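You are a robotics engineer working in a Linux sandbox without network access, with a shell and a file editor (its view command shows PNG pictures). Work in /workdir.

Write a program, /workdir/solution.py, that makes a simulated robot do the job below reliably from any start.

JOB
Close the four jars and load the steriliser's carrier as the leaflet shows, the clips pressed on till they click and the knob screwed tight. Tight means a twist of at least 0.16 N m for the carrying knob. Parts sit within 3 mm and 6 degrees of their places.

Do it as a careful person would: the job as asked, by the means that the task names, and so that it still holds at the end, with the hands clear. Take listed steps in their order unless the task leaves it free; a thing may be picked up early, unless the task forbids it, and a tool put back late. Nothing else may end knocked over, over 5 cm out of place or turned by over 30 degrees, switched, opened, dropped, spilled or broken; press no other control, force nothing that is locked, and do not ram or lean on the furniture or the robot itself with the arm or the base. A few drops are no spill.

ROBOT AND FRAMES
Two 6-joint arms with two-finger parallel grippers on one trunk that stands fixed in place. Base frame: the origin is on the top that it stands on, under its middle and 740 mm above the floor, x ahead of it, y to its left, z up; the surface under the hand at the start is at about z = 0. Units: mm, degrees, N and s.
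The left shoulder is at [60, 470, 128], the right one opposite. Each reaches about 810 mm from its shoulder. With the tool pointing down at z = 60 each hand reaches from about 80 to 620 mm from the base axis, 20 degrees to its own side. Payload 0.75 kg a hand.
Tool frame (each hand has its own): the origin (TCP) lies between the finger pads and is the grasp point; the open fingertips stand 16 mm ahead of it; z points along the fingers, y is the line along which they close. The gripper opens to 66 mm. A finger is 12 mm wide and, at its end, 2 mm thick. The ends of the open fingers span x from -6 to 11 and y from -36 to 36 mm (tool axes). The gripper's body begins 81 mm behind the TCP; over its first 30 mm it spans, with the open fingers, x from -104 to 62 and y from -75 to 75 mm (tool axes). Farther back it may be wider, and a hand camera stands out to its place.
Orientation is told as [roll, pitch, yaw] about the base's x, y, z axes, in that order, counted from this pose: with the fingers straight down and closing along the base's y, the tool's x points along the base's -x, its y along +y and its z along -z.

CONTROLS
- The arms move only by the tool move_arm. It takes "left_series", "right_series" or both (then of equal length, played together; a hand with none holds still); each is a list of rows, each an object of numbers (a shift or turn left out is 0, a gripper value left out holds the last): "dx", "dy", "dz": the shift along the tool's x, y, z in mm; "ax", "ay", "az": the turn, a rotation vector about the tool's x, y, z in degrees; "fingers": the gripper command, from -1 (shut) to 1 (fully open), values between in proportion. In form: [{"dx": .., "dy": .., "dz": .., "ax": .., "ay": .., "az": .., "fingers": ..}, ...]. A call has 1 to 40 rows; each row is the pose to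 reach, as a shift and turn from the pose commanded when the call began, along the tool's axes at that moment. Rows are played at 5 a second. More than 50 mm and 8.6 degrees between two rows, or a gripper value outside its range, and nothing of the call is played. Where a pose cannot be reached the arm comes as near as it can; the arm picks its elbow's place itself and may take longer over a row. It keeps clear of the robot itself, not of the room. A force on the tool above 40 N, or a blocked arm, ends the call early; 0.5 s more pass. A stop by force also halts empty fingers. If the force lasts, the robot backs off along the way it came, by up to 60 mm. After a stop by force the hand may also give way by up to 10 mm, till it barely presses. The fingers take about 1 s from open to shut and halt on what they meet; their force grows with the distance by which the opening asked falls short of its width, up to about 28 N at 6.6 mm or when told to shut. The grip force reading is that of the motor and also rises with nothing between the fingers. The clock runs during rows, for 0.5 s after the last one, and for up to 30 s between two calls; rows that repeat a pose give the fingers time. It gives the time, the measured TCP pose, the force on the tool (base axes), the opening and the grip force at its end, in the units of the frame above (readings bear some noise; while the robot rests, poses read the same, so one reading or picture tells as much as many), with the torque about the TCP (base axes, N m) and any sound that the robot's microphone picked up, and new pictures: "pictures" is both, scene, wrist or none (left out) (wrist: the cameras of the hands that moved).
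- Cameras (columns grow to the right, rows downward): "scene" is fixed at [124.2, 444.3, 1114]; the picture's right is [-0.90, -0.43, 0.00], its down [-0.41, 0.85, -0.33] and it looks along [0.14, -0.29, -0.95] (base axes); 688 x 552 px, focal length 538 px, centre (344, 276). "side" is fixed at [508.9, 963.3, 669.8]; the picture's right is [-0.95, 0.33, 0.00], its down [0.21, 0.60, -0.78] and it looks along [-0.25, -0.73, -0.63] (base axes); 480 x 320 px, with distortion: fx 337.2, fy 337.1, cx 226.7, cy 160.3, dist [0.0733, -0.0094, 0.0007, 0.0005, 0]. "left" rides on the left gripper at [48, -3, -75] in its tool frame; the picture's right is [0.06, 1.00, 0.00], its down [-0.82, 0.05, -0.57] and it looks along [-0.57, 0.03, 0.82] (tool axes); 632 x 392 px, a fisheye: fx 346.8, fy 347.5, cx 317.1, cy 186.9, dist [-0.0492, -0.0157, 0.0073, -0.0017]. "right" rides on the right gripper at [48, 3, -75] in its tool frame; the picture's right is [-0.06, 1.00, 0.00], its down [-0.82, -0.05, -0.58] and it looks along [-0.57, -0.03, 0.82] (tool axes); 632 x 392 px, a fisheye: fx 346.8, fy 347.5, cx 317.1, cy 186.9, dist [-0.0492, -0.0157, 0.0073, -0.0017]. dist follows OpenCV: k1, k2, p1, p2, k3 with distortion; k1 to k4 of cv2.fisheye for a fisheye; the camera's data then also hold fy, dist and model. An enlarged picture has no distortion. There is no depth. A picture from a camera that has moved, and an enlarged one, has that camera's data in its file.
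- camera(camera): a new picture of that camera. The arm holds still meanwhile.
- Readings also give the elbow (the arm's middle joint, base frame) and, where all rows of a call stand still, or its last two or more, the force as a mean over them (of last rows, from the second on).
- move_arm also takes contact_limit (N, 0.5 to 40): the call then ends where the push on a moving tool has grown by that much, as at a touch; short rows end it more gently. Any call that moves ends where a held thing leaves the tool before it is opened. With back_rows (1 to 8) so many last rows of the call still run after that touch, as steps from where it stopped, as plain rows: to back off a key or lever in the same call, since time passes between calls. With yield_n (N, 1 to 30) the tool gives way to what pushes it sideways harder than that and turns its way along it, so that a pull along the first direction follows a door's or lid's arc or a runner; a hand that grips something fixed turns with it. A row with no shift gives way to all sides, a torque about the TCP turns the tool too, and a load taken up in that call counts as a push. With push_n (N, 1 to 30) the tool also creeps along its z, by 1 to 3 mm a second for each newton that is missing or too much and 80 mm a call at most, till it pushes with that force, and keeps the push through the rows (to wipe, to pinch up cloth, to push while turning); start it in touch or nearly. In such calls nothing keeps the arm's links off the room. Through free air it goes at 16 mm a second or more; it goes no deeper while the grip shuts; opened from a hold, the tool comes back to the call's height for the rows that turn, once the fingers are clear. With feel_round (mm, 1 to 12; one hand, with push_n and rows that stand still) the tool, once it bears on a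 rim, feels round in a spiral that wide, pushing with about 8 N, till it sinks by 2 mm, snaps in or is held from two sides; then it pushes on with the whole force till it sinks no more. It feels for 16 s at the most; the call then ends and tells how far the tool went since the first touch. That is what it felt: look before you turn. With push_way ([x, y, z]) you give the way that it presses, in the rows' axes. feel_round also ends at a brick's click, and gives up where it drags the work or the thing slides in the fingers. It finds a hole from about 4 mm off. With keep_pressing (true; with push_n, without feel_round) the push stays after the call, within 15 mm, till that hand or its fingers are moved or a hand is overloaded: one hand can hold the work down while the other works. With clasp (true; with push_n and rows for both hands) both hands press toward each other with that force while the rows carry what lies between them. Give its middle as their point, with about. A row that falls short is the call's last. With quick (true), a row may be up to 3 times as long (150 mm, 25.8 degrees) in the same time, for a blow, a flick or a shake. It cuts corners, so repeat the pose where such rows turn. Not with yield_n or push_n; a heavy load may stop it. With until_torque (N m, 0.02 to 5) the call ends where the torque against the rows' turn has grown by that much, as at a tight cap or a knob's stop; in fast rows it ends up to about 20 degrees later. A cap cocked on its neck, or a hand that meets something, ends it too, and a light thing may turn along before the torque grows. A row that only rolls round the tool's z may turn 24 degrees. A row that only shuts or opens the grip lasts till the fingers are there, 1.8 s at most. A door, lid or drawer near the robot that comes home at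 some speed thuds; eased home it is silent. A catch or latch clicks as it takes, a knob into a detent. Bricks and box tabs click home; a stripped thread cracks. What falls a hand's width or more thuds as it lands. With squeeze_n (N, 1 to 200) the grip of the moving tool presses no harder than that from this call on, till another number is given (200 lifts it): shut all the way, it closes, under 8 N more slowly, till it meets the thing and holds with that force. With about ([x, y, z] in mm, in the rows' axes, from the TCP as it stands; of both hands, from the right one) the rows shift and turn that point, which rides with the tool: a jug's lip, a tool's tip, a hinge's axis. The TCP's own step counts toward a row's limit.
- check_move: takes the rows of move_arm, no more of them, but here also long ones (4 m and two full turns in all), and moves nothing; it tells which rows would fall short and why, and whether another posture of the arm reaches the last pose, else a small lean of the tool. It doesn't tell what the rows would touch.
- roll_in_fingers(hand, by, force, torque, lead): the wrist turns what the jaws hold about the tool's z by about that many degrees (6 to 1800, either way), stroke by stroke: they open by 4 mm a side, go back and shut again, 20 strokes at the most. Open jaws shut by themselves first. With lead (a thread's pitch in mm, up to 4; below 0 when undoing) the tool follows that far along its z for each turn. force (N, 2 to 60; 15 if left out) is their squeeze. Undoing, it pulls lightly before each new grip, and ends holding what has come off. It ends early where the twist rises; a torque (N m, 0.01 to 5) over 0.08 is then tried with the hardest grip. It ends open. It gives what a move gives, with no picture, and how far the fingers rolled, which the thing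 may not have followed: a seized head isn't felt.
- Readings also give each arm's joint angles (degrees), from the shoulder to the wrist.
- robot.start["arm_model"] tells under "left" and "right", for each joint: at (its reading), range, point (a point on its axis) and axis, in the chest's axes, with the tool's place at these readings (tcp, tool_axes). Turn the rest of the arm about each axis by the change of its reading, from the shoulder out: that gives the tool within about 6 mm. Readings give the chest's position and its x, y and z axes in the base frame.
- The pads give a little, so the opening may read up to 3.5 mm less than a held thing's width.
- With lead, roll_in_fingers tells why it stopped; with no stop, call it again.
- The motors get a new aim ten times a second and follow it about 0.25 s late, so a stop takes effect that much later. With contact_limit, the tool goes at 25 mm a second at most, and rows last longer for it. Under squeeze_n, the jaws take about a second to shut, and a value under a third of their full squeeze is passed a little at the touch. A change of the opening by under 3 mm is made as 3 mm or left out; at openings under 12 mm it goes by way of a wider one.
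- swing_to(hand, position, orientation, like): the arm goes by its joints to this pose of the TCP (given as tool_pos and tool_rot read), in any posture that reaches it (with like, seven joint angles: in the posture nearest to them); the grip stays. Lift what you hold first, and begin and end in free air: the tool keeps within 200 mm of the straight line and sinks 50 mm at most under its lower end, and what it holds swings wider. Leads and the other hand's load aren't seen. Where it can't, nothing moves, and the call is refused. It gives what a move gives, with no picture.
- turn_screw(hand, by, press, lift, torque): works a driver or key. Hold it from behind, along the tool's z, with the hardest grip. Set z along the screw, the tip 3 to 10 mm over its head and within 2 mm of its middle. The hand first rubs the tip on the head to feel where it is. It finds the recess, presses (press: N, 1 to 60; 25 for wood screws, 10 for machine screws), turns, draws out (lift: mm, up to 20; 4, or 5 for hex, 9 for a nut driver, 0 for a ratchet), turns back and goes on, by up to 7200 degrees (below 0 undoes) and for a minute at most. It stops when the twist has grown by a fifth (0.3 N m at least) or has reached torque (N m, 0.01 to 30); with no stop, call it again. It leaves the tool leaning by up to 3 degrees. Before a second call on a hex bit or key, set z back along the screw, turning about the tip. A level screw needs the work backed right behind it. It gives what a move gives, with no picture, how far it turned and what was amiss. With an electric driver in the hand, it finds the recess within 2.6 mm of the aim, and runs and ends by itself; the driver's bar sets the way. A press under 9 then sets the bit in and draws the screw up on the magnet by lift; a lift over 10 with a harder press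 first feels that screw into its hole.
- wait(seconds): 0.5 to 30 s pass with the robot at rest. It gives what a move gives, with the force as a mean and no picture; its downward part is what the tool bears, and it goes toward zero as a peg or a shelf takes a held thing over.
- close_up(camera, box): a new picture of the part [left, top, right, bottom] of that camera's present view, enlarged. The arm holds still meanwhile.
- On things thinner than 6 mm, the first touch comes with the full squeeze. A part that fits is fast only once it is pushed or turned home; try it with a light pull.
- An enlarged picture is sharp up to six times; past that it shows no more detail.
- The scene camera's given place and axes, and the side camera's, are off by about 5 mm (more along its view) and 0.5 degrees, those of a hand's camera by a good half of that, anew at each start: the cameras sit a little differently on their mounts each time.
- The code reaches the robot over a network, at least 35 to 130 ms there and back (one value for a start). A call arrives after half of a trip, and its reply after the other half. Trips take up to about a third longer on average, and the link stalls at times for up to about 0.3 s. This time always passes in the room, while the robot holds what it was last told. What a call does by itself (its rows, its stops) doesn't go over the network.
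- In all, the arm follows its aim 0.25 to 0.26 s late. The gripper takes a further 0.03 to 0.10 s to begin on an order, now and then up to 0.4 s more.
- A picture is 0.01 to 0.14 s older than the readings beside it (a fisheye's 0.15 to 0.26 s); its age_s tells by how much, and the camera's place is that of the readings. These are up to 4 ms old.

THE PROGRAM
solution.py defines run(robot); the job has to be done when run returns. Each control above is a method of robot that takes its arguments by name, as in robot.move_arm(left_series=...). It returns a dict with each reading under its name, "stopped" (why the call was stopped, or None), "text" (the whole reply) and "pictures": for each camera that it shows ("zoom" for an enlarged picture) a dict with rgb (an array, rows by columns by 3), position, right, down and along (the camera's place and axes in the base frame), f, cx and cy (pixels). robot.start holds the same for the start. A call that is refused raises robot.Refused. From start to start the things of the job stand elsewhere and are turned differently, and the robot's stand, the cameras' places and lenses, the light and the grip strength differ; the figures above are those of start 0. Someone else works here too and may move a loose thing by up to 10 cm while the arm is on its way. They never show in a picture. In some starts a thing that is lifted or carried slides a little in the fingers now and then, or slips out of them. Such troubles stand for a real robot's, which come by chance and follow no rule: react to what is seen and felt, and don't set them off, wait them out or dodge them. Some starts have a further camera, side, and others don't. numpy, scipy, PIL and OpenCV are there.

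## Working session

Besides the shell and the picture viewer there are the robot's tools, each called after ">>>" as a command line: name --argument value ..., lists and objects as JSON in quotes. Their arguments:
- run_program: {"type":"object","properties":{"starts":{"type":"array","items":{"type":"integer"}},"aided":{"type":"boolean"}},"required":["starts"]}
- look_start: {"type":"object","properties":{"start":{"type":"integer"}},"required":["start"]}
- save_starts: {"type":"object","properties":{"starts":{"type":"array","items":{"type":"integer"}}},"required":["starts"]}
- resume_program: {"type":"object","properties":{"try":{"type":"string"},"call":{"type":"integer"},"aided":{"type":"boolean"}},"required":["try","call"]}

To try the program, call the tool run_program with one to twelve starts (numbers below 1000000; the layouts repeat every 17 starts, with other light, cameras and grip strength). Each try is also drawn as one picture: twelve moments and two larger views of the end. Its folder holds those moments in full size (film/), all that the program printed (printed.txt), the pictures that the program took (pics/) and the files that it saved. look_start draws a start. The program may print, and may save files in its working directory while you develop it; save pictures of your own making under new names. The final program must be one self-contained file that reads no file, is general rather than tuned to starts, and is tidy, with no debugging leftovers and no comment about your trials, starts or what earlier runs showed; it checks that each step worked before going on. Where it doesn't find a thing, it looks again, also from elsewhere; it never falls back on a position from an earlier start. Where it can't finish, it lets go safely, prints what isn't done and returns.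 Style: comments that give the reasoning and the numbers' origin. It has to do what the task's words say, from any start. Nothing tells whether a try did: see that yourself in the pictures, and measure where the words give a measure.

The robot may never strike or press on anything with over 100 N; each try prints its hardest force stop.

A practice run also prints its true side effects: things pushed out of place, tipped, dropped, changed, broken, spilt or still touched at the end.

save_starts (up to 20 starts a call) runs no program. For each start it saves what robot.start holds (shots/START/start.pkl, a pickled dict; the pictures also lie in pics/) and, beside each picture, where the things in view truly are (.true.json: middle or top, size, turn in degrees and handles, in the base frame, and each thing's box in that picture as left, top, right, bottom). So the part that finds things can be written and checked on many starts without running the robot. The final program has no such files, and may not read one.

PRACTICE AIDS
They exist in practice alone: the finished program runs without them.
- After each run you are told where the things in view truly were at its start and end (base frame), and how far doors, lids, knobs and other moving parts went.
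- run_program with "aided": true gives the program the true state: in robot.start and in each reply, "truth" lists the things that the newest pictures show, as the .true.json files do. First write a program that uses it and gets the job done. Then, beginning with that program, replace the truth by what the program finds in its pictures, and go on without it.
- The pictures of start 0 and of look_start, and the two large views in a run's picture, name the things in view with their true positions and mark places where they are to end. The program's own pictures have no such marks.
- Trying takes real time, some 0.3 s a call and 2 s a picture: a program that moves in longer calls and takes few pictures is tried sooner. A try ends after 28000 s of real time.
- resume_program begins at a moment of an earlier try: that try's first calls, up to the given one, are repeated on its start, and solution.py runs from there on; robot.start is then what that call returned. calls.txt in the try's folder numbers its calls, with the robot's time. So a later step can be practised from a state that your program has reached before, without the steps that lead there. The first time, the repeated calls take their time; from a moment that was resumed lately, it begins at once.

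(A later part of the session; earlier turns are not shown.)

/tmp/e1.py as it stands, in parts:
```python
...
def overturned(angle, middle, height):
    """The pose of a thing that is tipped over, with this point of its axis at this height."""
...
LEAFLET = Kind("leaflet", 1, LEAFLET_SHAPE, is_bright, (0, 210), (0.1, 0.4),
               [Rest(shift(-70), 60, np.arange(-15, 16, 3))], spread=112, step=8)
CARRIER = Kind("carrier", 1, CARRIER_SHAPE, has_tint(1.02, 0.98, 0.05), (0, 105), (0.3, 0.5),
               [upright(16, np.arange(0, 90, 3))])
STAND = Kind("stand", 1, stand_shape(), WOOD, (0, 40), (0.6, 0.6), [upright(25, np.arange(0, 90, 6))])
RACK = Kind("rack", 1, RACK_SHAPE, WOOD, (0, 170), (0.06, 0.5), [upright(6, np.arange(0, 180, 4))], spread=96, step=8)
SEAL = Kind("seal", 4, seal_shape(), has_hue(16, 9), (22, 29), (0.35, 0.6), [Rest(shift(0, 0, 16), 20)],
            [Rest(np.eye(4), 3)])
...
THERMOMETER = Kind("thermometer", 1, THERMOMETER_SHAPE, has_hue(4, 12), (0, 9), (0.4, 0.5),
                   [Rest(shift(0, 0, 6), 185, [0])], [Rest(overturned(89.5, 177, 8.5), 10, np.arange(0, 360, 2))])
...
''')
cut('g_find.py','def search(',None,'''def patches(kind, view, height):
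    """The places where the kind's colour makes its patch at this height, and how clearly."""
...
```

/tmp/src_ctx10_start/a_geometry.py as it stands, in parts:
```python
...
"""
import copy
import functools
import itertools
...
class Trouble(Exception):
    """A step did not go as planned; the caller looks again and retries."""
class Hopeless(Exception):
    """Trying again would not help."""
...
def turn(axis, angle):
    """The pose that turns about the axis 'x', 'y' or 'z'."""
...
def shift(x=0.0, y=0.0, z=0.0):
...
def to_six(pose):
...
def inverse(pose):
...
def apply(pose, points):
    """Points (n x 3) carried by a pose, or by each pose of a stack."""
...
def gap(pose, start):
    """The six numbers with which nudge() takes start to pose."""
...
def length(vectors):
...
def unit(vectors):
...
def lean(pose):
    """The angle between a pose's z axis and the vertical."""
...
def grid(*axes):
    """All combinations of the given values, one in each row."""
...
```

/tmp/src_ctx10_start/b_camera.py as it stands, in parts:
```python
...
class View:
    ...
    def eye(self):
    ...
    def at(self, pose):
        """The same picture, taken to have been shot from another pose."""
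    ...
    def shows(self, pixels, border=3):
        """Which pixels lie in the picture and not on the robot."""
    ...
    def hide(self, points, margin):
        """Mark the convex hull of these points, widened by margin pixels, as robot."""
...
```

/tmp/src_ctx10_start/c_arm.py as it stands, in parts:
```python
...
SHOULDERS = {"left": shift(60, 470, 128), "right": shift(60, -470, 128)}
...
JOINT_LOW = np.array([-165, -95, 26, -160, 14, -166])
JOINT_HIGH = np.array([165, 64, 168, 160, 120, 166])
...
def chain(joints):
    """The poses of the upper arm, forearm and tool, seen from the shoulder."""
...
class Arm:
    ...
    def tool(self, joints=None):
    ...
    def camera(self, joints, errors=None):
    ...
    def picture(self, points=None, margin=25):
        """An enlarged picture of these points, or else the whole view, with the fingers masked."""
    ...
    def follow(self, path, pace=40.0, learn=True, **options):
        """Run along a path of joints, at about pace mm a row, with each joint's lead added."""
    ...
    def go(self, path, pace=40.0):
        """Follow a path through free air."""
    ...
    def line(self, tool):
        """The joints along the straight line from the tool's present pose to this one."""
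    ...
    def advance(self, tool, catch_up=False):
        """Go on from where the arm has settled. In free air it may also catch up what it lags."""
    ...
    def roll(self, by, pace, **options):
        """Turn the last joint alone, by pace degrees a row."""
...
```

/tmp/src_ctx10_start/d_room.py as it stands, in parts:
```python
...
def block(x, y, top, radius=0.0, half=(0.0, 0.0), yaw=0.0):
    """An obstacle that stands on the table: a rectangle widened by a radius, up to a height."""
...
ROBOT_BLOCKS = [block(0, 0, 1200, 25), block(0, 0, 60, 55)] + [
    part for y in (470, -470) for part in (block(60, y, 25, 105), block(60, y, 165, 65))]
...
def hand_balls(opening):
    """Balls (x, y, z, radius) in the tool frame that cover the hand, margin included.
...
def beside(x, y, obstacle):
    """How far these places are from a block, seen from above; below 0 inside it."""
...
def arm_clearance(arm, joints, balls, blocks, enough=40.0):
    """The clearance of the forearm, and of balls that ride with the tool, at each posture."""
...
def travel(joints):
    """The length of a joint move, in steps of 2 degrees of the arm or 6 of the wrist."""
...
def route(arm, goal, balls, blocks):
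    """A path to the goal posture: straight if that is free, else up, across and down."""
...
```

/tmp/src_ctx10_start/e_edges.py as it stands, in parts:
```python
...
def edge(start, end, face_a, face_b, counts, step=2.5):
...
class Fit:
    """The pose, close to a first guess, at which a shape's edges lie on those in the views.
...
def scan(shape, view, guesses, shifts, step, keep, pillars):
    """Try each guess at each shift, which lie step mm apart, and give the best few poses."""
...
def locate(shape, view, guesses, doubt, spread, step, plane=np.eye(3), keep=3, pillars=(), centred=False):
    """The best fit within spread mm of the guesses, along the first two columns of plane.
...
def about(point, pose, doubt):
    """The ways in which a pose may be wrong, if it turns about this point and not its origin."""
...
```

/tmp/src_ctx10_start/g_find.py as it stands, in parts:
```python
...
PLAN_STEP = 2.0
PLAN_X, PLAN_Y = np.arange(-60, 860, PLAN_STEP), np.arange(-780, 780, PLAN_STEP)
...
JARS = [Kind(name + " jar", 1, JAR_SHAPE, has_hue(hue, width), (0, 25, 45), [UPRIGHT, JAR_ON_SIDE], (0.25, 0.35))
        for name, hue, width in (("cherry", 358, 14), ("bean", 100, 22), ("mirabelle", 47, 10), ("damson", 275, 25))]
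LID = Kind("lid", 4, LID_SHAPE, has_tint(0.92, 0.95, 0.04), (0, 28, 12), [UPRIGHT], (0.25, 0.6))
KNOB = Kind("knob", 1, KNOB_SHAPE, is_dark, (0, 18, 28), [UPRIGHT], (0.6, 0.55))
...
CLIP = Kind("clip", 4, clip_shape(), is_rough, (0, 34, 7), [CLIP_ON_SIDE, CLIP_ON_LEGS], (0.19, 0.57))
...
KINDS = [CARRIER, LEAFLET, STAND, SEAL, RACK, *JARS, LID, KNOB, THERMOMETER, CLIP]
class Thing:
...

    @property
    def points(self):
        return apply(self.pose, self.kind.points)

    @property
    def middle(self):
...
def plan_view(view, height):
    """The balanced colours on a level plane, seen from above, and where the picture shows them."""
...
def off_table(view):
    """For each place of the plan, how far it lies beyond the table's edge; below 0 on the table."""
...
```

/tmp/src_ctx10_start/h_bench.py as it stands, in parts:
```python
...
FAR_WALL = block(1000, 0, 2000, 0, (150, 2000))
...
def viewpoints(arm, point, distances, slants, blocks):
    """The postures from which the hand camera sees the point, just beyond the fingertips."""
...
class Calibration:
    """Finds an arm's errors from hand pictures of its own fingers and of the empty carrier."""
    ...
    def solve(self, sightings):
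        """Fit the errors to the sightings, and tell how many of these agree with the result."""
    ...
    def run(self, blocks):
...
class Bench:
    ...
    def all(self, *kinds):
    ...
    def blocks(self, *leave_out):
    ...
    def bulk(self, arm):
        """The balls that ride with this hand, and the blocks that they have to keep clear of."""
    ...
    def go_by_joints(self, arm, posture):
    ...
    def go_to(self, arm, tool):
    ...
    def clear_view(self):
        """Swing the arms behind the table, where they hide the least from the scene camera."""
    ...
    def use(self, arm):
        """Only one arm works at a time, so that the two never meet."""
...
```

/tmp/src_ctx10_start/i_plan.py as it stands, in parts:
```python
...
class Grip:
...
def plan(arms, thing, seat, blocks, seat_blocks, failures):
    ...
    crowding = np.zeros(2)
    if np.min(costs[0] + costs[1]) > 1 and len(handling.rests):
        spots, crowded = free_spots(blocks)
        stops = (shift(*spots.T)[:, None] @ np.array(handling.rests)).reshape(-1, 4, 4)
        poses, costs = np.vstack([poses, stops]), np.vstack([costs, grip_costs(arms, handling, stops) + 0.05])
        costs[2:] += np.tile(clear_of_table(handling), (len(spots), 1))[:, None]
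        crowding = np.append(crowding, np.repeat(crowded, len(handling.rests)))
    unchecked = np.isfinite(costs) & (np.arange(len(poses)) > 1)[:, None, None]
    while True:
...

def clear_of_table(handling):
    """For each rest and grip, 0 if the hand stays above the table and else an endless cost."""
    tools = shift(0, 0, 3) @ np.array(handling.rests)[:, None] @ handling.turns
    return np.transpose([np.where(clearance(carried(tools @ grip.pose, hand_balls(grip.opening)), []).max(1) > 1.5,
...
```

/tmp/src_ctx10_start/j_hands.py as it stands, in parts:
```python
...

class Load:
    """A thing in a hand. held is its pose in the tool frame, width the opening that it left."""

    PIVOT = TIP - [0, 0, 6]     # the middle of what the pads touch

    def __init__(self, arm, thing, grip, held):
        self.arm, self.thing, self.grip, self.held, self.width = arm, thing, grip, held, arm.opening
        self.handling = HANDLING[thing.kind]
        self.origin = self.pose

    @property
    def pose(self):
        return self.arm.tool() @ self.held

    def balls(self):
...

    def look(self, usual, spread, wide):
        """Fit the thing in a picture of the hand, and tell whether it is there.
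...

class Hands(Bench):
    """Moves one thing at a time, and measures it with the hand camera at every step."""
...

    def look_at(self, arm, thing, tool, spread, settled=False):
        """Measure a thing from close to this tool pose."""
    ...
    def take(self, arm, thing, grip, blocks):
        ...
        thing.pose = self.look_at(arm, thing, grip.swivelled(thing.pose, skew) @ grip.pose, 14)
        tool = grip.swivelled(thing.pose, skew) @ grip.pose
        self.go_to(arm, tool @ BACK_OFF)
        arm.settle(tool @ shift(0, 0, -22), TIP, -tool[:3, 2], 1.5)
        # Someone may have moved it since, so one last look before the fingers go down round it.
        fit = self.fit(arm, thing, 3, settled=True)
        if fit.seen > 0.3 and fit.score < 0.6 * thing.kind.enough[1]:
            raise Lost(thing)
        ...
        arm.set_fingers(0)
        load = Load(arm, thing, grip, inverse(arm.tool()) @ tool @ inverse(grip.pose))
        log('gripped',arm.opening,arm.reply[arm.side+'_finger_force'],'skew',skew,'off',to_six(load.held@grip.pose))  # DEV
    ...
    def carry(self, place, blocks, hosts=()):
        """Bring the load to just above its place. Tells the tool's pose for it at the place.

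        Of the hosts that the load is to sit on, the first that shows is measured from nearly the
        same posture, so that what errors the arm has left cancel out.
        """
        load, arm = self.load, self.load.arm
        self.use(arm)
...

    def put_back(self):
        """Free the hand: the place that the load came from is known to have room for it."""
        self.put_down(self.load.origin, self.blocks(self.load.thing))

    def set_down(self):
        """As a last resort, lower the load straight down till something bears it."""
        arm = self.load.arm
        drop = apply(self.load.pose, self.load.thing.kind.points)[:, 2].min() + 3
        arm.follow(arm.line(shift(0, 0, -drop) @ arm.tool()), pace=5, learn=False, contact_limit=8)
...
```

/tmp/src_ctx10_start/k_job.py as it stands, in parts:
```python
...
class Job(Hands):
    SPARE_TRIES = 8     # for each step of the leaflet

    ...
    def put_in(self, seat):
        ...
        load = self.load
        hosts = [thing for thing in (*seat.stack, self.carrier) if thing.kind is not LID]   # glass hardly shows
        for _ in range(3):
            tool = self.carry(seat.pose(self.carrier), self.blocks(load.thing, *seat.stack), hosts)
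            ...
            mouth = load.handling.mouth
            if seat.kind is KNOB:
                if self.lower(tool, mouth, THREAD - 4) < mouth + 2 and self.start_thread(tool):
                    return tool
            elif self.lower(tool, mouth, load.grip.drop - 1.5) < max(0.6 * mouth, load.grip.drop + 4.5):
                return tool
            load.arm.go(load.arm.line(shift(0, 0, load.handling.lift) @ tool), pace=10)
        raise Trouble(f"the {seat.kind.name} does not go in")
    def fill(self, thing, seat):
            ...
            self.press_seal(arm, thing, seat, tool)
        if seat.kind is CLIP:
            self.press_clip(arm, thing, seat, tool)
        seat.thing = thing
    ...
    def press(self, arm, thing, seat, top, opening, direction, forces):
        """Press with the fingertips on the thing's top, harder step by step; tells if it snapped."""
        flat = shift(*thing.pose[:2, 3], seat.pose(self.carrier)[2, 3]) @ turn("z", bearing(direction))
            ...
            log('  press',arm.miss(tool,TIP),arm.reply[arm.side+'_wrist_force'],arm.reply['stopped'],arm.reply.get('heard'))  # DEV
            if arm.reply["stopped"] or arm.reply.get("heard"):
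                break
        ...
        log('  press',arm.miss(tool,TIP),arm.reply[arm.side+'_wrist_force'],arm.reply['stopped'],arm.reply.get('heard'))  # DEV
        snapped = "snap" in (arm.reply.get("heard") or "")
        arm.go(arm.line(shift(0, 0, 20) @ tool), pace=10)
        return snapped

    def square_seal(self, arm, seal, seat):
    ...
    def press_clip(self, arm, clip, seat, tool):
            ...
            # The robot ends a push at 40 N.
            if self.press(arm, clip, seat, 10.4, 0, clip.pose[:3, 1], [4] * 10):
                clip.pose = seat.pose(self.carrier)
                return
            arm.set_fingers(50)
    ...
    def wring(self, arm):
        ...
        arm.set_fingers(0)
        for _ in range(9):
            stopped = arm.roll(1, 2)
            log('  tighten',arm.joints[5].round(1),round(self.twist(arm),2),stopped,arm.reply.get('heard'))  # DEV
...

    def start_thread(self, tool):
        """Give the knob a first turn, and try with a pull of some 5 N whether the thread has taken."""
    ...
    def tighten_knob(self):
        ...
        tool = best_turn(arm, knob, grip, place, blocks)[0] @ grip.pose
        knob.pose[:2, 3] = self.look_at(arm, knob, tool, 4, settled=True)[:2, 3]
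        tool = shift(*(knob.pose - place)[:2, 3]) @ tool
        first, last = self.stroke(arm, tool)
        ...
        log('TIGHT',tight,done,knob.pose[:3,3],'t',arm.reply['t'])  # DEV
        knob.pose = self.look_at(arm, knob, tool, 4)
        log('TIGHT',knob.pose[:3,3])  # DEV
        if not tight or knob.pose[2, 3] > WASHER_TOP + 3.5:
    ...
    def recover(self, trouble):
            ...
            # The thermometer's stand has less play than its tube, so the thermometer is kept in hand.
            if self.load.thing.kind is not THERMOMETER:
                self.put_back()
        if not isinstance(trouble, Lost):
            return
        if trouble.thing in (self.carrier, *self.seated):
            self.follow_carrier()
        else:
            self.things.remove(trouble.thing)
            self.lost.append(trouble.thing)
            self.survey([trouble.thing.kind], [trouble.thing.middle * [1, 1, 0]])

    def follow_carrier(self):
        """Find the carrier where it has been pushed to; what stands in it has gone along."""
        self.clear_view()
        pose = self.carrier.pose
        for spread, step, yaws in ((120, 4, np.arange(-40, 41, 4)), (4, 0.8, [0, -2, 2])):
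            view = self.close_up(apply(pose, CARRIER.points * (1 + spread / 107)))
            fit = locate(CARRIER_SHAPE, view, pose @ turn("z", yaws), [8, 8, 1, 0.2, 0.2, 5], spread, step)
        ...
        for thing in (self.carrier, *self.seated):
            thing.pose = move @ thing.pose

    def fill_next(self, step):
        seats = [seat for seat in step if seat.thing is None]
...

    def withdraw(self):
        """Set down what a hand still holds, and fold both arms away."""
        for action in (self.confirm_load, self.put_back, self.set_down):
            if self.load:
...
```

```bash
cd /workdir; python3 - <<'E'
s=open('/tmp/e1.py').read()
s=s[:s.index("cut('g_find.py','def search(',None,")]
s+='''
cut('g_find.py','def search(',None,\'\'\'def patches(kind, view, cover, height):
    """The places where the kind's colour makes its patch at this height, and how clearly it does."""
    inner, outer = kind.patch
    colours, _, pixels = plan_view(view, height)
    span = np.arange(-(outer + 20) // PLAN_STEP, (outer + 20) // PLAN_STEP + 1) * PLAN_STEP
    radius = np.hypot(span[:, None], span)
    patch = (radius >= inner) & (radius <= outer)
    round_it = (radius < inner - 6) | (np.abs(radius - outer - 12) < 6)
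    # A tall thing may lean out over the edge, while the floor's pattern would pass for low ones.
    free = cover.shows(pixels) & (off_table(view) < min(20, 3 * height - 30))
    cue = kind.cue(colours).astype(np.float32) * free
    rating = (cv2.filter2D(cue, -1, patch / patch.sum()) - cv2.filter2D(cue, -1, round_it / round_it.sum())) * free
    peaks = np.argwhere((rating == ndimage.maximum_filter(rating, outer)) & (rating > kind.enough[0]))
    return [(PLAN_X[i], PLAN_Y[j], rating[i, j]) for i, j in peaks[np.argsort(-rating[tuple(peaks.T)])][:3 * kind.count]]


def search(kind, rests, view, others):
    """The things of this kind that the view may show beside the others, the surest first.

    Each comes with the margin by which its edges fit better than they have to.
    """
    cover = view.at(view.pose)
    for other in others:
        if {kind, other.kind} not in ({SEAL, RACK}, {THERMOMETER, STAND}):
            cover.hide(other.points, 4 * view.scale(other.pose))
    found = []
    for height in {rest.height for rest in rests}:
        for x, y, clearness in patches(kind, view, cover, height):
            fits = {rest: locate(kind.shape, cover, shift(x, y) @ turn("z", rest.turns) @ rest.pose,
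                                 [3 * kind.step, 3 * kind.step, 6, 0.4, 0.4, 10], kind.spread, kind.step)
                    for rest in rests if rest.height == height}
            rest = max(fits, key=lambda rest: fits[rest].score + 0.08 * (rest is rests[0]))
            # Its height is better known from how it rests than from its size in the picture.
            fit, sight = fits[rest], fits[rest].pose[:3, 3] - view.eye
            thing = Thing(kind, shift(*(sight * (rest.pose[2, 3] - fit.pose[2, 3]) / sight[2])) @ fit.pose)
            thing.cue, thing.score, thing.seen = clearness, fit.score, fit.seen  # DEV
            found.append((thing, fit.score - kind.enough[1] - (fit.seen < 0.45), fit.score + 0.3 * clearness))
    view.layers = {"table": off_table(view)}      # the others are large, and few are needed twice
    found.sort(key=lambda entry: (entry[1] < 0, -entry[2]))
    return [(thing, margin) for i, (thing, margin, _) in enumerate(found)
            if not any(thing.near(better, 25) for better, _, _ in found[:i])]


def ways_to_lie(thing, levels, tips):
    """The poses at this thing's place: in each of its rests, on each level, and leaning by each of the tips."""
    kind = thing.kind
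    rested = np.vstack([turn("z", rest.turns) @ rest.pose for rest in (*kind.rests, *kind.fallen)])
    around, tip = np.unique(grid(np.arange(0, 360, 45), tips) * (grid(np.arange(8), tips)[:, 1:] > 0), axis=0).T
    poses = ((turn("z", around) @ turn("y", tip) @ turn("z", -around))[:, None] @ rested).reshape(-1, 4, 4)
    points = apply(poses, kind.points[::5])
    low, high = points.min(1), points.max(1)
    aside = thing.middle[:2] - (low + high)[:, :2] / 2
    return np.vstack([shift(*aside.T, level - low[:, 2]) @ poses for level in levels])


\'\'\')
sub('g_find.py',\'\'\'    def shape_from(self, eye):\'\'\',\'\'\'    def near(self, other, distance):
        return length(self.middle - other.middle) < distance

    def shape_from(self, eye):\'\'\')

# bench
sub('h_bench.py',\'\'\'        self.lost = []          # things that were not where they were thought to be
        self.searched = False
\'\'\',\'\'\'        self.lost = []          # things that were not where they were thought to be
        self.unsafe = []        # blocks that cover where a missing thing may stand
\'\'\')
cut('h_bench.py','    def blocks(self, *leave_out):','    def bulk(',\'\'\'    def blocks(self, *leave_out):
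        return [*ROBOT_BLOCKS, FAR_WALL, *self.unsafe,
                *(part for thing in self.things if thing not in leave_out for part in thing.blocks())]

\'\'\')
sub('h_bench.py',\'\'\'    def go_by_joints(self, arm, posture):
        arm.go(route(arm, posture, *self.bulk(arm)))\'\'\',\'\'\'    def go_by_joints(self, arm, posture, pace=40):
        arm.go(route(arm, posture, *self.bulk(arm)), pace)\'\'\')
sub('h_bench.py',\'\'\'FAR_WALL = block(1000, 0, 2000, 0, (150, 2000))
\'\'\',\'\'\'FAR_WALL = block(1000, 0, 2000, 0, (150, 2000))
ANYWHERE = block(400, 0, 195, 0, (300, 700))    # the table, as high as the thermometer
\'\'\')
cut('h_bench.py','    # ----- finding everything',None,\'\'\'    # ----- finding everything

    def missing(self):
        return [kind for kind in KINDS if len(self.all(kind)) < kind.count]

    def add_from(self, view):
        """Take up the missing things that the view shows, and tell where else they may be."""
        hints = []
        for kind in self.missing():
            found = search(kind, kind.rests, view, self.things)[:kind.count - len(self.all(kind))]
            log('  found',kind.name,['%s %.2f/%.2f'%(t.middle.round(),t.cue,t.score) for t,_ in found])  # DEV
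            self.things += [thing for thing, margin in found if margin >= 0]
            hints += [thing.middle for thing, margin in found if margin < 0]
        # Until the tall things have been found, they may stand anywhere.
        self.unsafe = [] if self.all(THERMOMETER) and self.all(LEAFLET) else [ANYWHERE]
        return hints

    def postures_over(self, spot, distances, slants):
        """The nearer arm that can look at the spot, and its postures for that, the steepest first."""
        for arm in sorted(self.arms, key=lambda arm: length(SHOULDERS[arm.side][:3, 3] - spot)):
            postures = viewpoints(arm, spot, distances, slants, self.blocks())
            if len(postures):
                self.use(arm)
                steepness = unit(arm.camera(postures)[:, :3, 3] - spot)[:, 2] - np.abs(postures[:, 5]) / 2000
                return arm, postures[np.argsort(-steepness)]
        return None, []

    def views_of(self, spots):
        """A wide picture from a hand's camera of each spot that an arm gets over."""
        for spot in spots:
            arm, postures = self.postures_over(spot, [330, 400], [0, 15, 30])
            if arm:
                self.go_by_joints(arm, postures[0])
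                log('look_around',spot,[k.name for k in self.missing()])  # DEV
                yield arm.picture()

    @staticmethod
    def spots_left(view):
        """Spots all over the table; first those of which this view shows the least."""
        spots = grid([120, 330, 540], np.arange(-600, 601, 200), [0])
        blind = ndimage.uniform_filter(1.0 - plan_view(view, 0)[1], 100)
        return spots[np.argsort(-blind[np.searchsorted(PLAN_X, spots[:, 0]), np.searchsorted(PLAN_Y, spots[:, 1])])]

    def set_up(self):
        """Find the things and calibrate both arms."""
        self.unsafe = [ANYWHERE]
        self.clear_view()
        view = self.overview()
        rough = search(CARRIER, CARRIER.rests, view, [])
        if not rough:
            raise Trouble("the carrier is not seen")
        self.things = [self.measure_carrier(rough[0][0])]
        view = view.at(self.scene.pose)
        view.layers = {}
        spots = [*self.add_from(view), *self.spots_left(view)]
        log('missing',[k.name for k in self.missing()])  # DEV
        for arm in self.arms:
            self.use(arm)
            Calibration(arm, self.things[0].pose).run(self.blocks())
        for view in self.views_of(itertools.takewhile(lambda _: self.missing(), spots)):
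            SAVE.setdefault('looks',[]).append(pack(view))  # DEV
            self.add_from(view)
        self.unsafe = []
        snap(self);[log(t.kind.name,to_six(t.pose)) for t in self.things]  # DEV

    # ----- finding a thing again

    def examine(self, thing):
        """Tell whether the thing lies here, and find how: after a fall it may lean or be overturned.

        One picture allows many poses, so a second one from another side has to bear the pose out.
        """
        kind, spot = thing.kind, thing.middle * [1, 1, 0] + 15 * UP
        span = apply(shift(*spot), grid([-1, 1], [-1, 1], [0]) * (np.ptp(kind.points, axis=0).max() / 2 + 20))
        arm, postures = self.postures_over(spot, np.array([170, 230, 300]) + np.ptp(span[:, 0]) / 3, [12, 30, 45, 55])
        if not arm:
            return False
        sights = unit(arm.camera(postures)[:, :3, 3] - spot)
        views = []
        for posture in postures[[0, np.argmin(travel(postures - postures[0]) / 60 + 8 * np.abs(sights @ sights[0] - 0.85))]]:
            self.go_by_joints(arm, posture)
            views.append(arm.picture(np.vstack([span, thing.points])))
        levels = {0, *(part[-1] for part in self.blocks()[len(ROBOT_BLOCKS) + 1 + len(self.unsafe):]
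                       if part[-1] < 130 and beside(*spot[:2], part) < 10)}
        scale = views[0].scale(shift(*spot))
        for tips in ([0], [0, 14, 30]):
            pairs = []
            for start in scan(kind.shape, views[0], ways_to_lie(thing, levels, tips),
                              grid(np.arange(-24, 25, 3), np.arange(-24, 25, 3), [0]), 3, 10, ()):
                middle = Thing(kind, start).middle
                first = Fit(kind.shape, views[:1], start, about(middle, start, [6, 6, 8, *[2 + max(tips) / 3] * 2, 10]),
                            widths=np.geomspace(3, 0.3, 8) * scale)
                second = locate(kind.shape, views[1], [first.pose], about(middle, first.pose, [2, 2, 3, 2, 2, 2]),
                                4, 1, views[1].pose[:3, :3], keep=1, centred=True)
                pairs.append((min(first.score * (first.seen > 0.3), second.score), second.pose))
            score, pose = max(pairs, key=lambda pair: pair[0])
            log('EXAMINE',kind.name,thing.middle,levels,tips,'score %.2f'%score,to_six(pose),lean(pose));[show(v,kind.shape,pose) for v in views];truth(kind.name,thing.middle)  # DEV
            if score > kind.enough[1] + 0.2:
                break
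        thing.pose = pose
        return score > kind.enough[1]

    def sightings(self, kind, lost):
        """Where a missing thing may lie: close to where it was lost, or else anywhere on the table."""
        def in_view(view):
            others = [thing for thing in self.things if thing.kind is not kind]
            outside = [thing for thing in others if length((thing.pose - self.things[0].pose)[:2, 3]) > 107]
            for hidden in (others, outside):    # it may also have fallen into the carrier
                found = search(kind, [*kind.rests, *kind.fallen], view, hidden)
                log('  found',kind.name,['%s %.2f/%.2f'%(t.middle.round(),t.cue,t.score) for t,_ in found])  # DEV
                yield from [thing for thing, margin in found
                            if margin > -0.3 and not any(thing.near(known, 15) for known in self.all(kind))][:2]

        if lost:
            for view in self.views_of([lost.middle * [1, 1, 0]]):
                yield from in_view(view)
            yield Thing(kind, lost.pose)
        self.clear_view()
        overview = self.overview()
        spots = self.spots_left(overview)
        yield from in_view(overview)
        for view in self.views_of(spots):
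            yield from in_view(view)

    def find(self, kind, lost=None):
        """Search till one more thing of this kind is found; tells whether it was."""
        # It may have been moved by 10 cm, and stand in the way there.
        self.unsafe = [block(*lost.middle[:2], np.ptp(kind.points[:, 2]) + 6, 130)] if lost else []
        # What has been lost at one place again and again is likely a shadow or a glint.
        ruled_out = [thing for thing in self.lost if thing.kind is kind
                     and sum(other.kind is kind and other.near(thing, 10) for other in self.lost) > 3]
        for thing in self.sightings(kind, lost):
            if not any(length((thing.middle - other.middle)[:2]) < 12 for other in ruled_out):
                ruled_out.append(copy.copy(thing))
                if self.examine(thing) and not any(thing.near(known, 8) for known in self.all(kind)):
                    self.things.append(thing)
                    break
        self.unsafe = []
        return thing in self.things


\'\'\')
sub('i_plan.py','UP = np.array([0.0, 0.0, 1.0])\\n','')
sub('a_geometry.py','def turn(axis, angle):','UP = np.array([0.0, 0.0, 1.0])\\n\\n\\ndef turn(axis, angle):')
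'''
open('/tmp/e1.py','w').write(s)
E
python3 /tmp/e1.py && sed -n 1,40p src/a_geometry.py | tail -15
```

```text
    def __init__(self, thing):
        super().__init__(f"the {thing.kind.name} is not where it was")
        self.thing = thing


# ---------------------------------------------------------------------------------------------
# Geometry
# ---------------------------------------------------------------------------------------------

UP = np.array([0.0, 0.0, 1.0])


def turn(axis, angle):
    """The pose that turns about the axis 'x', 'y' or 'z'."""
```

```bash
cd /workdir; cat > /tmp/e2.py <<'E'
exec(open('/tmp/sub.py').read())
cut('g_find.py','def ways_to_lie(',None,'''def ways_to_lie(thing, levels, tips):
    """The poses at this thing's place: in each of its rests, on each level, and leaning by the tips."""
    kind = thing.kind
    rested = np.vstack([turn("z", rest.turns) @ rest.pose for rest in (*kind.rests, *kind.fallen)])
    poses = np.vstack([rested, *(turn("z", around) @ turn("y", tip) @ turn("z", -around) @ rested
                                 for tip in tips for around in range(0, 360, 45))])
    points = apply(poses, kind.points[::5])
    low, high = points.min(1), points.max(1)
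    aside = thing.middle[:2] - (low + high)[:, :2] / 2
    return np.vstack([shift(*aside.T, level - low[:, 2]) @ poses for level in levels])


''')
sub('h_bench.py','''    def blocks(self, *leave_out):''','''    @property
    def carrier(self):
        return self.all(CARRIER)[0]

    def blocks(self, *leave_out):''')
sub('k_job.py','''    @property
    def carrier(self):
        return self.all(CARRIER)[0]

''','')
sub('h_bench.py','self.things[0].pose','self.carrier.pose',0)
cut('h_bench.py','    def examine(','    def sightings','''    def two_views(self, thing):
        """Close pictures of a thing's place, from above and from about 30 degrees aside."""
        spot, reach = thing.middle * [1, 1, 0] + 15 * UP, np.ptp(thing.kind.points, axis=0).max() / 2 + 20
        arm, postures = self.postures_over(spot, np.array([170, 230, 300]) + 0.7 * reach, [12, 30, 45, 55])
        if not arm:
            return []
        sights = unit(arm.camera(postures)[:, :3, 3] - spot)
        aside = np.argmin(travel(postures - postures[0]) / 60 + 8 * np.abs(sights @ sights[0] - 0.85))
        views = []
        for posture in postures[[0, aside]]:
            self.go_by_joints(arm, posture)
            views.append(arm.picture(np.vstack([spot + grid([-reach, reach], [-reach, reach], [0]), thing.points])))
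        return views

    def examine(self, thing):
        """Tell whether the thing lies here, and find how: after a fall it may lean or be overturned.

        One picture allows many poses, so a second one has to bear the pose out.
        """
        views, shape, best = self.two_views(thing), thing.kind.shape, (0, thing.pose)
        levels = {0, *(part[-1] for other in self.things for part in other.blocks()
                       if part[-1] < 130 and beside(*thing.middle[:2], part) < 10)}
        shifts = grid(np.arange(-24, 25, 3), np.arange(-24, 25, 3), [0])
        for tips, tilt in (([], 2), ([14, 30], 12)):
            if not views or best[0] > thing.kind.enough[1] + 0.2:
                break
            for start in scan(shape, views[0], ways_to_lie(thing, levels, tips), shifts, 3, 10, ()):
                middle = Thing(thing.kind, start).middle
                first = Fit(shape, views[:1], start, about(middle, start, [6, 6, 8, tilt, tilt, 10]),
                            widths=np.geomspace(3, 0.3, 8) * views[0].scale(start))
                second = locate(shape, views[1], [first.pose], about(middle, first.pose, [2, 2, 3, 2, 2, 2]), 4, 1,
                                views[1].pose[:3, :3], keep=1, centred=True)
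                score = min(first.score, second.score) * (min(first.seen, second.seen) > 0.4)
                best = max(best, (score, second.pose), key=lambda pair: pair[0])
            log('EXAMINE',thing.kind.name,thing.middle,levels,tips,'score %.2f'%best[0],to_six(best[1]),lean(best[1]));[show(v,shape,best[1]) for v in views];truth(thing.kind.name,thing.middle)  # DEV
        thing.pose = best[1]
        return best[0] > thing.kind.enough[1]

''')
cut('h_bench.py','        for thing in self.sightings(kind, lost):',None,'''        for thing in self.sightings(kind, lost):
            if not any(length((thing.middle - other.middle)[:2]) < 12 for other in ruled_out):
                ruled_out.append(copy.copy(thing))
                if self.examine(thing) and not any(thing.near(known, 8) for known in self.all(kind)):
                    self.things.append(thing)
                    break
        self.unsafe = []


''')
sub('h_bench.py','"""Search till one more thing of this kind is found; tells whether it was."""','"""Search till one more thing of this kind is found, or there is nowhere left to look."""')

# hands
cut('j_hands.py','class Load:','    @property','''class Load:
    """A thing in a hand. held is its pose in the tool frame, width the opening that it left."""

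    PIVOT = TIP - [0, 0, 6]     # the middle of what the pads touch
    # How far the held pose may be off (mm and degrees along the tool's axes). The closing fingers
    # centre a thing and square it to their pads; later it moves little, unless it slides.
    NEW, KNOWN, SLID = [0.6, 2, 0.6, 0.7, 0.9, 3], [0.4, 0.3, 0.4, 0.4, 1, 0.5], [4, 2, 4, 3, 6, 4]

    def __init__(self, arm, thing, grip, held):
        self.arm, self.thing, self.grip, self.held, self.width = arm, thing, grip, held, arm.opening
        self.handling = HANDLING[thing.kind]
        self.taken_at = arm.tool()

''')
cut('j_hands.py','    def look(self, usual','class Hands','''    def check(self, usual=KNOWN):
        """See in a picture of the hand whether the thing has slid along the pads or swung on them.

        Much of it is hidden by the fingers, and a free fit would wander along the line of sight.
        So it is held to the usual doubt, unless a slide clearly fits better.
        """
        arm, self.thing.pose = self.arm, self.pose
        view = arm.picture(self.thing.points, 40)
        shape = self.thing.shape_from(view.eye)
        view = view.at(inverse(arm.tool()) @ view.pose)
        fits = []
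        for reach, doubt in ((usual[1] + 1, usual), (10, self.SLID)):
            swings = [turn(axis, times * size) for axis, size in zip("yz", doubt[4:]) for times in (0, -1, 1, -2, 2)]
            guesses = shift(*self.PIVOT) @ np.array(swings) @ shift(*-self.PIVOT) @ self.held
            fits.append(locate(shape, view, guesses, about(self.PIVOT, self.held, doubt), reach, 1,
                               np.eye(3)[:, [0, 2, 1]], centred=True))
        fit = fits[int(fits[1].score > fits[0].score + 0.06)]
        slide = to_six(shift(*-self.PIVOT) @ fit.pose @ self.grip.pose @ shift(*self.PIVOT))
        log('in hand',self.thing.kind.name,gap(fit.pose,self.held),'score %.2f %.2f seen %.2f'%(fits[0].score,fits[1].score,fit.seen),'open',arm.opening,'slide',slide,'WIDE %s'%'!' if fit is fits[1] else '');show(view,shape,fit.pose)  # DEV
        if fit.score < self.handling.sure or abs(arm.opening - self.width) > 4:
            raise Trouble(f"the {self.thing.kind.name} is not held as it should be")
        self.held = fit.pose
        # Beyond this the fingers would be in the way at the seat, or hold it by their very edge.
        if length(slide[[0, 2]]) > 8 or length(slide[3:5]) > 11:
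            raise Trouble(f"the {self.thing.kind.name} hangs askew")


''')
sub('j_hands.py','''    def look_at(self, arm''','''    def go_by_joints(self, arm, posture, pace=40):
        """Glass and rubber hang by the pads' friction alone, so a load is carried more slowly."""
        super().go_by_joints(arm, posture, 28 if self.load else pace)

    def look_at(self, arm''')
sub('j_hands.py','''        tool = grip.swivelled(thing.pose, skew) @ grip.pose
        self.go_to''','''        tool = grip.swivelled(thing.pose, skew) @ grip.pose
        joints = arm.solve(np.array([tool, tool @ BACK_OFF]))
        if (np.any((joints < JOINT_LOW - 4) | (joints > JOINT_HIGH + 4))
                or arm_clearance(arm, joints, hand_balls(grip.opening)[24:], blocks).min() < -3):
            raise Trouble(f"the {thing.kind.name} lies otherwise than was planned for")
        self.go_to''')
cut('j_hands.py','        load = Load(arm, thing','    @staticmethod\n    def close_in','''        log('gripped',arm.opening,arm.reply[arm.side+'_finger_force'],'skew',skew)  # DEV
        # The pads give by up to 3.5 mm, and a rubber wall by some more.
        if not max(1, grip.width - 6) < arm.opening < grip.width + 6:
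            self.open_up(arm, grip.opening)
            raise Trouble(f"the {thing.kind.name} was missed")
        self.load = Load(arm, thing, grip, inverse(arm.tool()) @ tool @ inverse(grip.pose))
        self.lift(self.load.handling.lift)
        self.load.check(Load.NEW)     # only now does it hang by the grip, and show if it tips

''')
cut('j_hands.py','        """Bring the load to just above its place.','        load, arm = self.load','''        """Bring the load to just above its place. Tells the tool's pose for it at the place.

        Of the hosts that the load is to sit on, the first that shows is measured from nearly the
        same posture, so that what errors the arm has left cancel out.
        """
''')
cut('j_hands.py','    def put_back(','    def set_down','''    def put_back(self):
        """Free the hand where it took its load: however that hangs, there is room for both."""
        load = self.load
        self.go_to(load.arm, shift(0, 0, load.handling.lift) @ load.taken_at)
        self.lower(load.taken_at, load.handling.mouth, 0)
        self.let_go()

''')

# job
sub('k_job.py','''        hosts = [thing for thing in (*seat.stack, self.carrier) if thing.kind is not LID]   # glass hardly shows
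''','''        hosts = [thing for thing in seat.stack if thing.kind is not LID] or [self.carrier]     # glass hardly shows
        load.arm.heard = ""
''')
sub('k_job.py','''            elif self.lower(tool, mouth, load.grip.drop - 1.5) < max(0.6 * mouth, load.grip.drop + 4.5):
                return tool
''','''            elif self.lower(tool, mouth, load.grip.drop or -1.5) < max(0.6 * mouth, load.grip.drop + 4.5):
                return tool
''')
cut('k_job.py','''        if seat.kind is KNOB:
            thing.pose = shift''','''        else:
            thing.pose''','''        if seat.kind is KNOB:
            thing.pose = shift(0, 0, THREAD) @ seat.pose(self.carrier)
        elif seat.kind is CLIP and "snap" in arm.heard:
            thing.pose = seat.pose(self.carrier)    # a soft one snaps on while it is lowered
''')
sub('k_job.py','''        if seat.kind is CLIP:
            self.press_clip''','''        if seat.kind is CLIP and "snap" not in arm.heard:
            self.press_clip''')
sub('k_job.py','''"""Press with the fingertips on the thing's top, harder step by step; tells if it snapped."""''','''"""Press with the fingertips on the thing's top, harder step by step, or till it snaps."""''')
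sub('k_job.py','''if arm.reply["stopped"] or arm.reply.get("heard"):''','''if arm.reply["stopped"] or "snap" in arm.heard:''')
sub('k_job.py','''        snapped = "snap" in (arm.reply.get("heard") or "")
''','')
sub('k_job.py','''        return snapped
''','')
sub('k_job.py','''            if self.press(arm, clip, seat, 10.4, 0, clip.pose[:3, 1], [4] * 10):
''','''            self.press(arm, clip, seat, 10.4, 0, clip.pose[:3, 1], [4] * 10)
            if "snap" in arm.heard:
''')
cut('k_job.py','''        for _ in range(9):
            stopped = arm.roll(1, 2)''','    def start_thread','''        twists = []
        while len(twists) < 14 and max(twists, default=0) < TIGHT:
            stopped = arm.roll(1, 2)
            log('  tighten',arm.joints[5].round(1),round(self.twist(arm),2),stopped,arm.reply.get('heard'))  # DEV
            if stopped:
                raise Trouble(f"the {arm.side} arm was stopped: {stopped}")
            twists.append(self.twist(arm))
        # Where the pads slip short of that, a steady 0.3 N m still leaves 0.16 beyond the most friction.
        return twists[-1] >= TIGHT or np.mean(twists[-6:]) > 0.3

''')
cut('k_job.py','''        if not isinstance(trouble, Lost):''','    def follow_carrier','''        if not isinstance(trouble, Lost):
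            return
        lost = trouble.thing
        self.lost.append(lost)
        if lost in (self.carrier, *self.seated):
            # The carrier may have been pushed. Only what is missed three times is taken to have left it.
            if self.follow_carrier() or lost is self.carrier or self.lost.count(lost) < 3:
                return
            for seat in itertools.chain(*self.steps):
                if lost in (seat.thing, *seat.stack):
                    seat.thing = None
        self.things.remove(lost)
        self.find(lost.kind, lost)

''')
sub('k_job.py','''"""Find the carrier where it has been pushed to; what stands in it has gone along."""''','''"""Find the carrier, and tell whether it has been pushed; what stands in it has gone along."""''')
sub('k_job.py','''            thing.pose = move @ thing.pose
''','''            thing.pose = move @ thing.pose
        return length(gap(pose, inverse(move) @ pose)) > 4
''')
cut('k_job.py','    def fill_next(','    def withdraw','''    def advance(self):
        """Do the next thing in the first step of the leaflet that is not complete."""
        seats = next(filter(None, ([seat for seat in step if seat.thing is None] for step in self.steps)), [])
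        if self.steps[4][0].thing and not self.tight:
            return self.tighten_knob()
        if not any(self.loose(seat.kind) for seat in seats):
            self.find(seats[0].kind)
            if not self.loose(seats[0].kind):
                raise Hopeless(f"no {seats[0].kind.name} is to be found")
        self.fill(*self.choose(seats))
        self.move, self.failures = None, []

    def work(self):
        while self.undone():
            self.attempt(self.advance, self.SPARE_TRIES)

''')
sub('k_job.py','''        for action in (self.confirm_load, self.put_back, self.set_down):''','''        for action in (self.confirm_load, self.put_back, self.set_down):''')
sub('k_job.py','''    SPARE_TRIES = 8     # for each step of the leaflet''','''    SPARE_TRIES = 10    # for each thing''')
E
python3 /tmp/e2.py; ./mk.sh; cat dev/p3.py; grep -n "searched\|survey\|look_around\|\.look(\|origin" src/*.py
```

```text
exec(open('dev/lib.py').read())
D=pickle.load(open('dev/det.pkl','rb'));K={k.name:k for k in KINDS}
for s in (list(map(int,sys.argv[1:])) or sorted(D)):
    st=pickle.load(open(f'shots/{s%17}/start.pkl','rb'))
    b=Job(type('R',(),{'start':st}));b.things=[Thing(K[n],p) for n,p in D[s]];print('==',s);b.searched=True
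    if not b.all(CARRIER): print([n for n,p in D[s]]);continue
    for t in b.things:
        z={'seal':16,'thermometer':6}.get(t.kind.name,0)
        if lean(t.pose)<10: t.pose=shift(0,0,z)@levelled(t.pose)
        elif t.kind is CLIP: t.pose[2,3]=7
    for step in b.steps:
        while 1:
            seats=[x for x in step if x.thing is None and (not x.below or x.below.thing) and b.loose(x.kind)]
            if not seats: break
            t0=time.time();t,seat=b.choose(seats);P=seat.pose(b.carrier);out=[]
            log=lambda *a: out.append(a)
            try: plan(b.arms,t,P,b.blocks(t),b.blocks(t,*seat.stack),[])
            except Trouble as e: print(t.kind.name,t.pose[:2,3].round(),e)
            if out and (out[0][2]>3.2 or t.kind in(KNOB,THERMOMETER) or time.time()-t0>5): print(t.kind.name,t.pose[:2,3].round(),*out[0],round(time.time()-t0,1))
            t.pose=P;seat.thing=t
src/e_edges.py:218:    """The ways in which a pose may be wrong, if it turns about this point and not its origin."""
src/f_shapes.py:54:# Round things have their origin in the middle of their underside.
src/f_shapes.py:85:    """The bar along x with its origin under the middle, the legs below and the block on top."""
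src/f_shapes.py:99:# An A3 sheet that leans back by 30 degrees; its origin is the middle of its lower edge.
src/h_bench.py:69:        """The carrier as this view shows it, searched for wherever the errors may yet put it."""
src/h_bench.py:108:        # The first views were searched with little to go by, so all are looked at once more.
src/h_bench.py:259:                log('look_around',spot,[k.name for k in self.missing()])  # DEV
```

```bash
cd /workdir; cat > /tmp/e3.py <<'E'
exec(open('/tmp/sub.py').read())
sub('i_plan.py','''    if np.min(costs[0] + costs[1]) > 1 and len(handling.rests):
        spots, crowded = free_spots(blocks)
        stops = (shift(*spots.T)[:, None] @ np.array(handling.rests)).reshape(-1, 4, 4)
        poses, costs = np.vstack([poses, stops]), np.vstack([costs, grip_costs(arms, handling, stops) + 0.05])
        costs[2:] += np.tile(clear_of_table(handling), (len(spots), 1))[:, None]
        crowding = np.append(crowding, np.repeat(crowded, len(handling.rests)))
''','''    # What stands upright is not laid down again.
    rests = np.array([rest for rest in handling.rests if lean(rest) < 45 or lean(thing.pose) > 45])
    if np.min(costs[0] + costs[1]) > 1 and len(rests):
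        spots, crowded = free_spots(blocks)
        stops = (shift(*spots.T)[:, None] @ rests).reshape(-1, 4, 4)
        poses, costs = np.vstack([poses, stops]), np.vstack([costs, grip_costs(arms, handling, stops) + 0.05])
        costs[2:] += np.tile(clear_of_table(handling, rests), (len(spots), 1))[:, None]
        crowding = np.append(crowding, np.repeat(crowded, len(rests)))
''')
sub('i_plan.py','def clear_of_table(handling):','def clear_of_table(handling, rests):')
sub('i_plan.py','np.array(handling.rests)[:, None] @ handling.turns','rests[:, None] @ handling.turns')
sub('i_plan.py','Handling(seal_grips(), [0], 4, YAWS, 0.72)','Handling(seal_grips(), [0], 4, [*YAWS], 0.72)')
sub('j_hands.py','''        # Beyond this the fingers would be in the way at the seat, or hold it by their very edge.
        if length(slide[[0, 2]]) > 8 or length(slide[3:5]) > 11:''','''        # Beyond this the fingers would be in the way at the seat; so it gets a new grip if it can.
        if self.handling.rests and (length(slide[[0, 2]]) > 8 or length(slide[3:5]) > 11):''')
sub('j_hands.py','''        self.lower(load.taken_at, load.handling.mouth, 0)
''','''        load.arm.follow(load.arm.line(load.taken_at), pace=5, learn=False, contact_limit=20)
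''')
sub('k_job.py','''            if self.load.thing.kind is not THERMOMETER:''','''            if self.load.handling.rests:''')
cut('h_bench.py','        for thing in self.sightings(kind, lost):',None,'''        try:
            for thing in self.sightings(kind, lost):
                if not any(length((thing.middle - other.middle)[:2]) < 12 for other in ruled_out):
                    ruled_out.append(copy.copy(thing))
                    if self.examine(thing) and not any(thing.near(known, 8) for known in self.all(kind)):
                        self.things.append(thing)
                        return
        finally:
            self.unsafe = []


''')
sub('k_job.py','''        knob.pose[:2, 3] = self.look_at(arm, knob, tool, 4, settled=True)[:2, 3]
''','''        with contextlib.suppress(Lost):     # it cannot leave its post, which tells its place well enough
            knob.pose[:2, 3] = self.look_at(arm, knob, tool, 4, settled=True)[:2, 3]
''')
sub('k_job.py','''        knob.pose = self.look_at(arm, knob, tool, 4)
''','''        with contextlib.suppress(Lost):     # unseen, its height goes by the turns
            knob.pose = self.look_at(arm, knob, tool, 4)
''')
sub('a_geometry.py','import copy\n','import contextlib\nimport copy\n')
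E
python3 /tmp/e3.py; ./mk.sh; time python3 dev/p3.py 5 7 2>&1 | cut -c1-200; python3 - <<'E'
exec(open('dev/lib.py').read())
b=loadsnap('runs/033_start107/s0228.snap');b.unsafe=[]
for t in b.things:
    if t.kind in JARS: print(t.kind.name,to_six(t.pose),lean(t.pose))
t=b.all(JARS[0])[0];seat=b.steps[0][0]
t0=time.time();plan(b.arms,t,seat.pose(b.carrier),b.blocks(t),b.blocks(t),[]);print(time.time()-t0)
rng=np.random.default_rng(0)
for kind in (JARS[0],SEAL,LID,KNOB,THERMOMETER,CLIP):
  t=b.all(kind)[0];old=t.pose
  seat=[s for st in b.steps for s in st if s.kind is kind][0];P=b.carrier.pose@seat.local
  for rest in (*kind.rests[1:],*kind.fallen):
    for k in range(3):
        sp,_=free_spots(b.blocks(t));x,y,_=sp[rng.integers(len(sp))]
        t.pose=shift(x,y)@turn('z',rng.uniform(0,360))@rest.pose;t0=time.time()
        print(kind.name,round(lean(t.pose)),x,y,end=' ')
        try: plan(b.arms,t,P,b.blocks(t),b.blocks(t,*b.all(*JARS)),[])
        except Trouble as e: print(e)
        if time.time()-t0>8: print('slow',time.time()-t0)
  t.pose=old
E
```

```text
Traceback (most recent call last):
  File "/workdir/dev/p3.py", line 5, in <module>
    b=Job(type('R',(),{'start':st}));b.things=[Thing(K[n],p) for n,p in D[s]];print('==',s);b.searched=True
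                                                                        ~^^^
KeyError: 5
damson jar [335.18   4.71  12.65   0.16  -0.17 -99.94] 0.2064165527669631
cherry jar [157.7  629.81  25.66 -60.11  72.19  62.42] 87.84327490817334
mirabelle jar [325.92  98.3   12.57   0.12  -0.06 -39.68] 0.12754159550617475
bean jar [427.94  12.92  12.73   0.34   0.5  155.65] 0.4322050096010728
plan [('left', 10, 45, [110.0, 200.0]), ('left', 0, 0, [419.0, 107.0])] 3.22
4.994856834411621
cherry jar 88 430.0 440.0 plan [('left', 9, 45, [110.0, 200.0]), ('left', 0, 0, [419.0, 107.0])] 3.23
cherry jar 88 270.0 360.0 plan [('left', 10, 45, [110.0, 200.0]), ('left', 0, 0, [419.0, 107.0])] 3.22
cherry jar 88 110.0 120.0 plan [('left', 10, 45, [110.0, 200.0]), ('left', 0, 0, [419.0, 107.0])] 3.26
cherry jar 180 110.0 -240.0 plan [('right', 16, 47, [185.0, 60.0]), ('left', 9, 45, [110.0, 200.0]), ('left', 0, 0, [419.0, 107.0])] 5.6
cherry jar 180 230.0 160.0 plan [('left', 15, 137, [150.0, 200.0]), ('left', 9, 45, [110.0, 200.0]), ('left', 0, 0, [419.0, 107.0])] 5.49
cherry jar 180 270.0 200.0 plan [('left', 15, 137, [150.0, 200.0]), ('left', 9, 45, [110.0, 200.0]), ('left', 0, 0, [419.0, 107.0])] 5.5
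seal 0 230.0 320.0 plan [('left', 0, 0, [419.0, 107.0])] 1.13
seal 0 510.0 -40.0 plan [('right', 62, 15, [150.0, 120.0]), ('left', 0, 0, [419.0, 107.0])] 3.41
seal 0 190.0 80.0 plan [('left', 0, 0, [419.0, 107.0])] 1.11
lid 180 470.0 360.0 plan [('left', 16, 135, [99.0, 200.0]), ('left', 8, 40, [419.0, 107.0])] 5.08
lid 180 470.0 320.0 plan [('left', 16, 135, [99.0, 200.0]), ('left', 8, 40, [419.0, 107.0])] 5.08
lid 180 150.0 -160.0 plan [('left', 16, 135, [99.0, 200.0]), ('left', 8, 40, [419.0, 107.0])] 5.18
lid 90 110.0 160.0 plan [('left', 7, 40, [419.0, 107.0])] 2.15
lid 90 190.0 -240.0 plan [('right', 7, 40, [419.0, 107.0])] 2.3
lid 90 110.0 -280.0 plan [('right', 7, 40, [419.0, 107.0])] 2.9
knob 180 150.0 -320.0 plan [('right', 23, 45, [129.0, -251.0]), ('right', 15, 52, [150.0, 120.0]), ('left', 0, 0, [377.0, 56.0])] 7.02
knob 180 150.0 280.0 plan [('left', 22, 135, [132.0, 200.0]), ('left', 7, 40, [110.0, 200.0]), ('left', 0, 0, [377.0, 56.0])] 6.88
knob 180 310.0 400.0 plan [('left', 22, 135, [132.0, 200.0]), ('left', 7, 40, [110.0, 200.0]), ('left', 0, 0, [377.0, 56.0])] 6.86
knob 90 430.0 440.0 plan [('left', 15, 52, [150.0, 200.0]), ('left', 0, 0, [377.0, 56.0])] 3.9
knob 90 510.0 280.0 plan [('left', 7, 40, [110.0, 200.0]), ('left', 0, 0, [377.0, 56.0])] 3.87
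knob 90 470.0 -280.0 plan [('right', 15, 52, [150.0, 120.0]), ('left', 0, 0, [377.0, 56.0])] 3.96
thermometer 90 310.0 440.0 plan [('left', 8, 75, [464.0, 64.0])] 2.42
thermometer 90 230.0 400.0 plan [('left', 8, 75, [464.0, 64.0])] 2.51
thermometer 90 350.0 400.0 plan [('left', 8, 75, [464.0, 64.0])] 2.44
clip 0 190.0 -40.0 plan [('left', 8, 0, [419.0, 107.0])] 1.07
clip 0 190.0 160.0 plan [('left', 8, 0, [419.0, 107.0])] 1.08
clip 0 190.0 320.0 plan [('left', 8, 0, [419.0, 107.0])] 1.11
clip 180 190.0 -280.0 plan [('right', 34, 52, [104.0, -160.0]), ('right', 4, 45, [150.0, -80.0]), ('left', 8, 0, [419.0, 107.0])] 5.92
clip 180 310.0 400.0 plan [('left', 39, 42, [145.0, 197.0]), ('left', 4, 45, [110.0, 200.0]), ('left', 8, 0, [419.0, 107.0])] 5.81
clip 180 230.0 280.0 plan [('left', 36, 42, [104.0, 200.0]), ('left', 4, 45, [110.0, 200.0]), ('left', 8, 0, [419.0, 107.0])] 5.8
real	0m1.469s
user	0m0.787s
sys	0m0.204s
```

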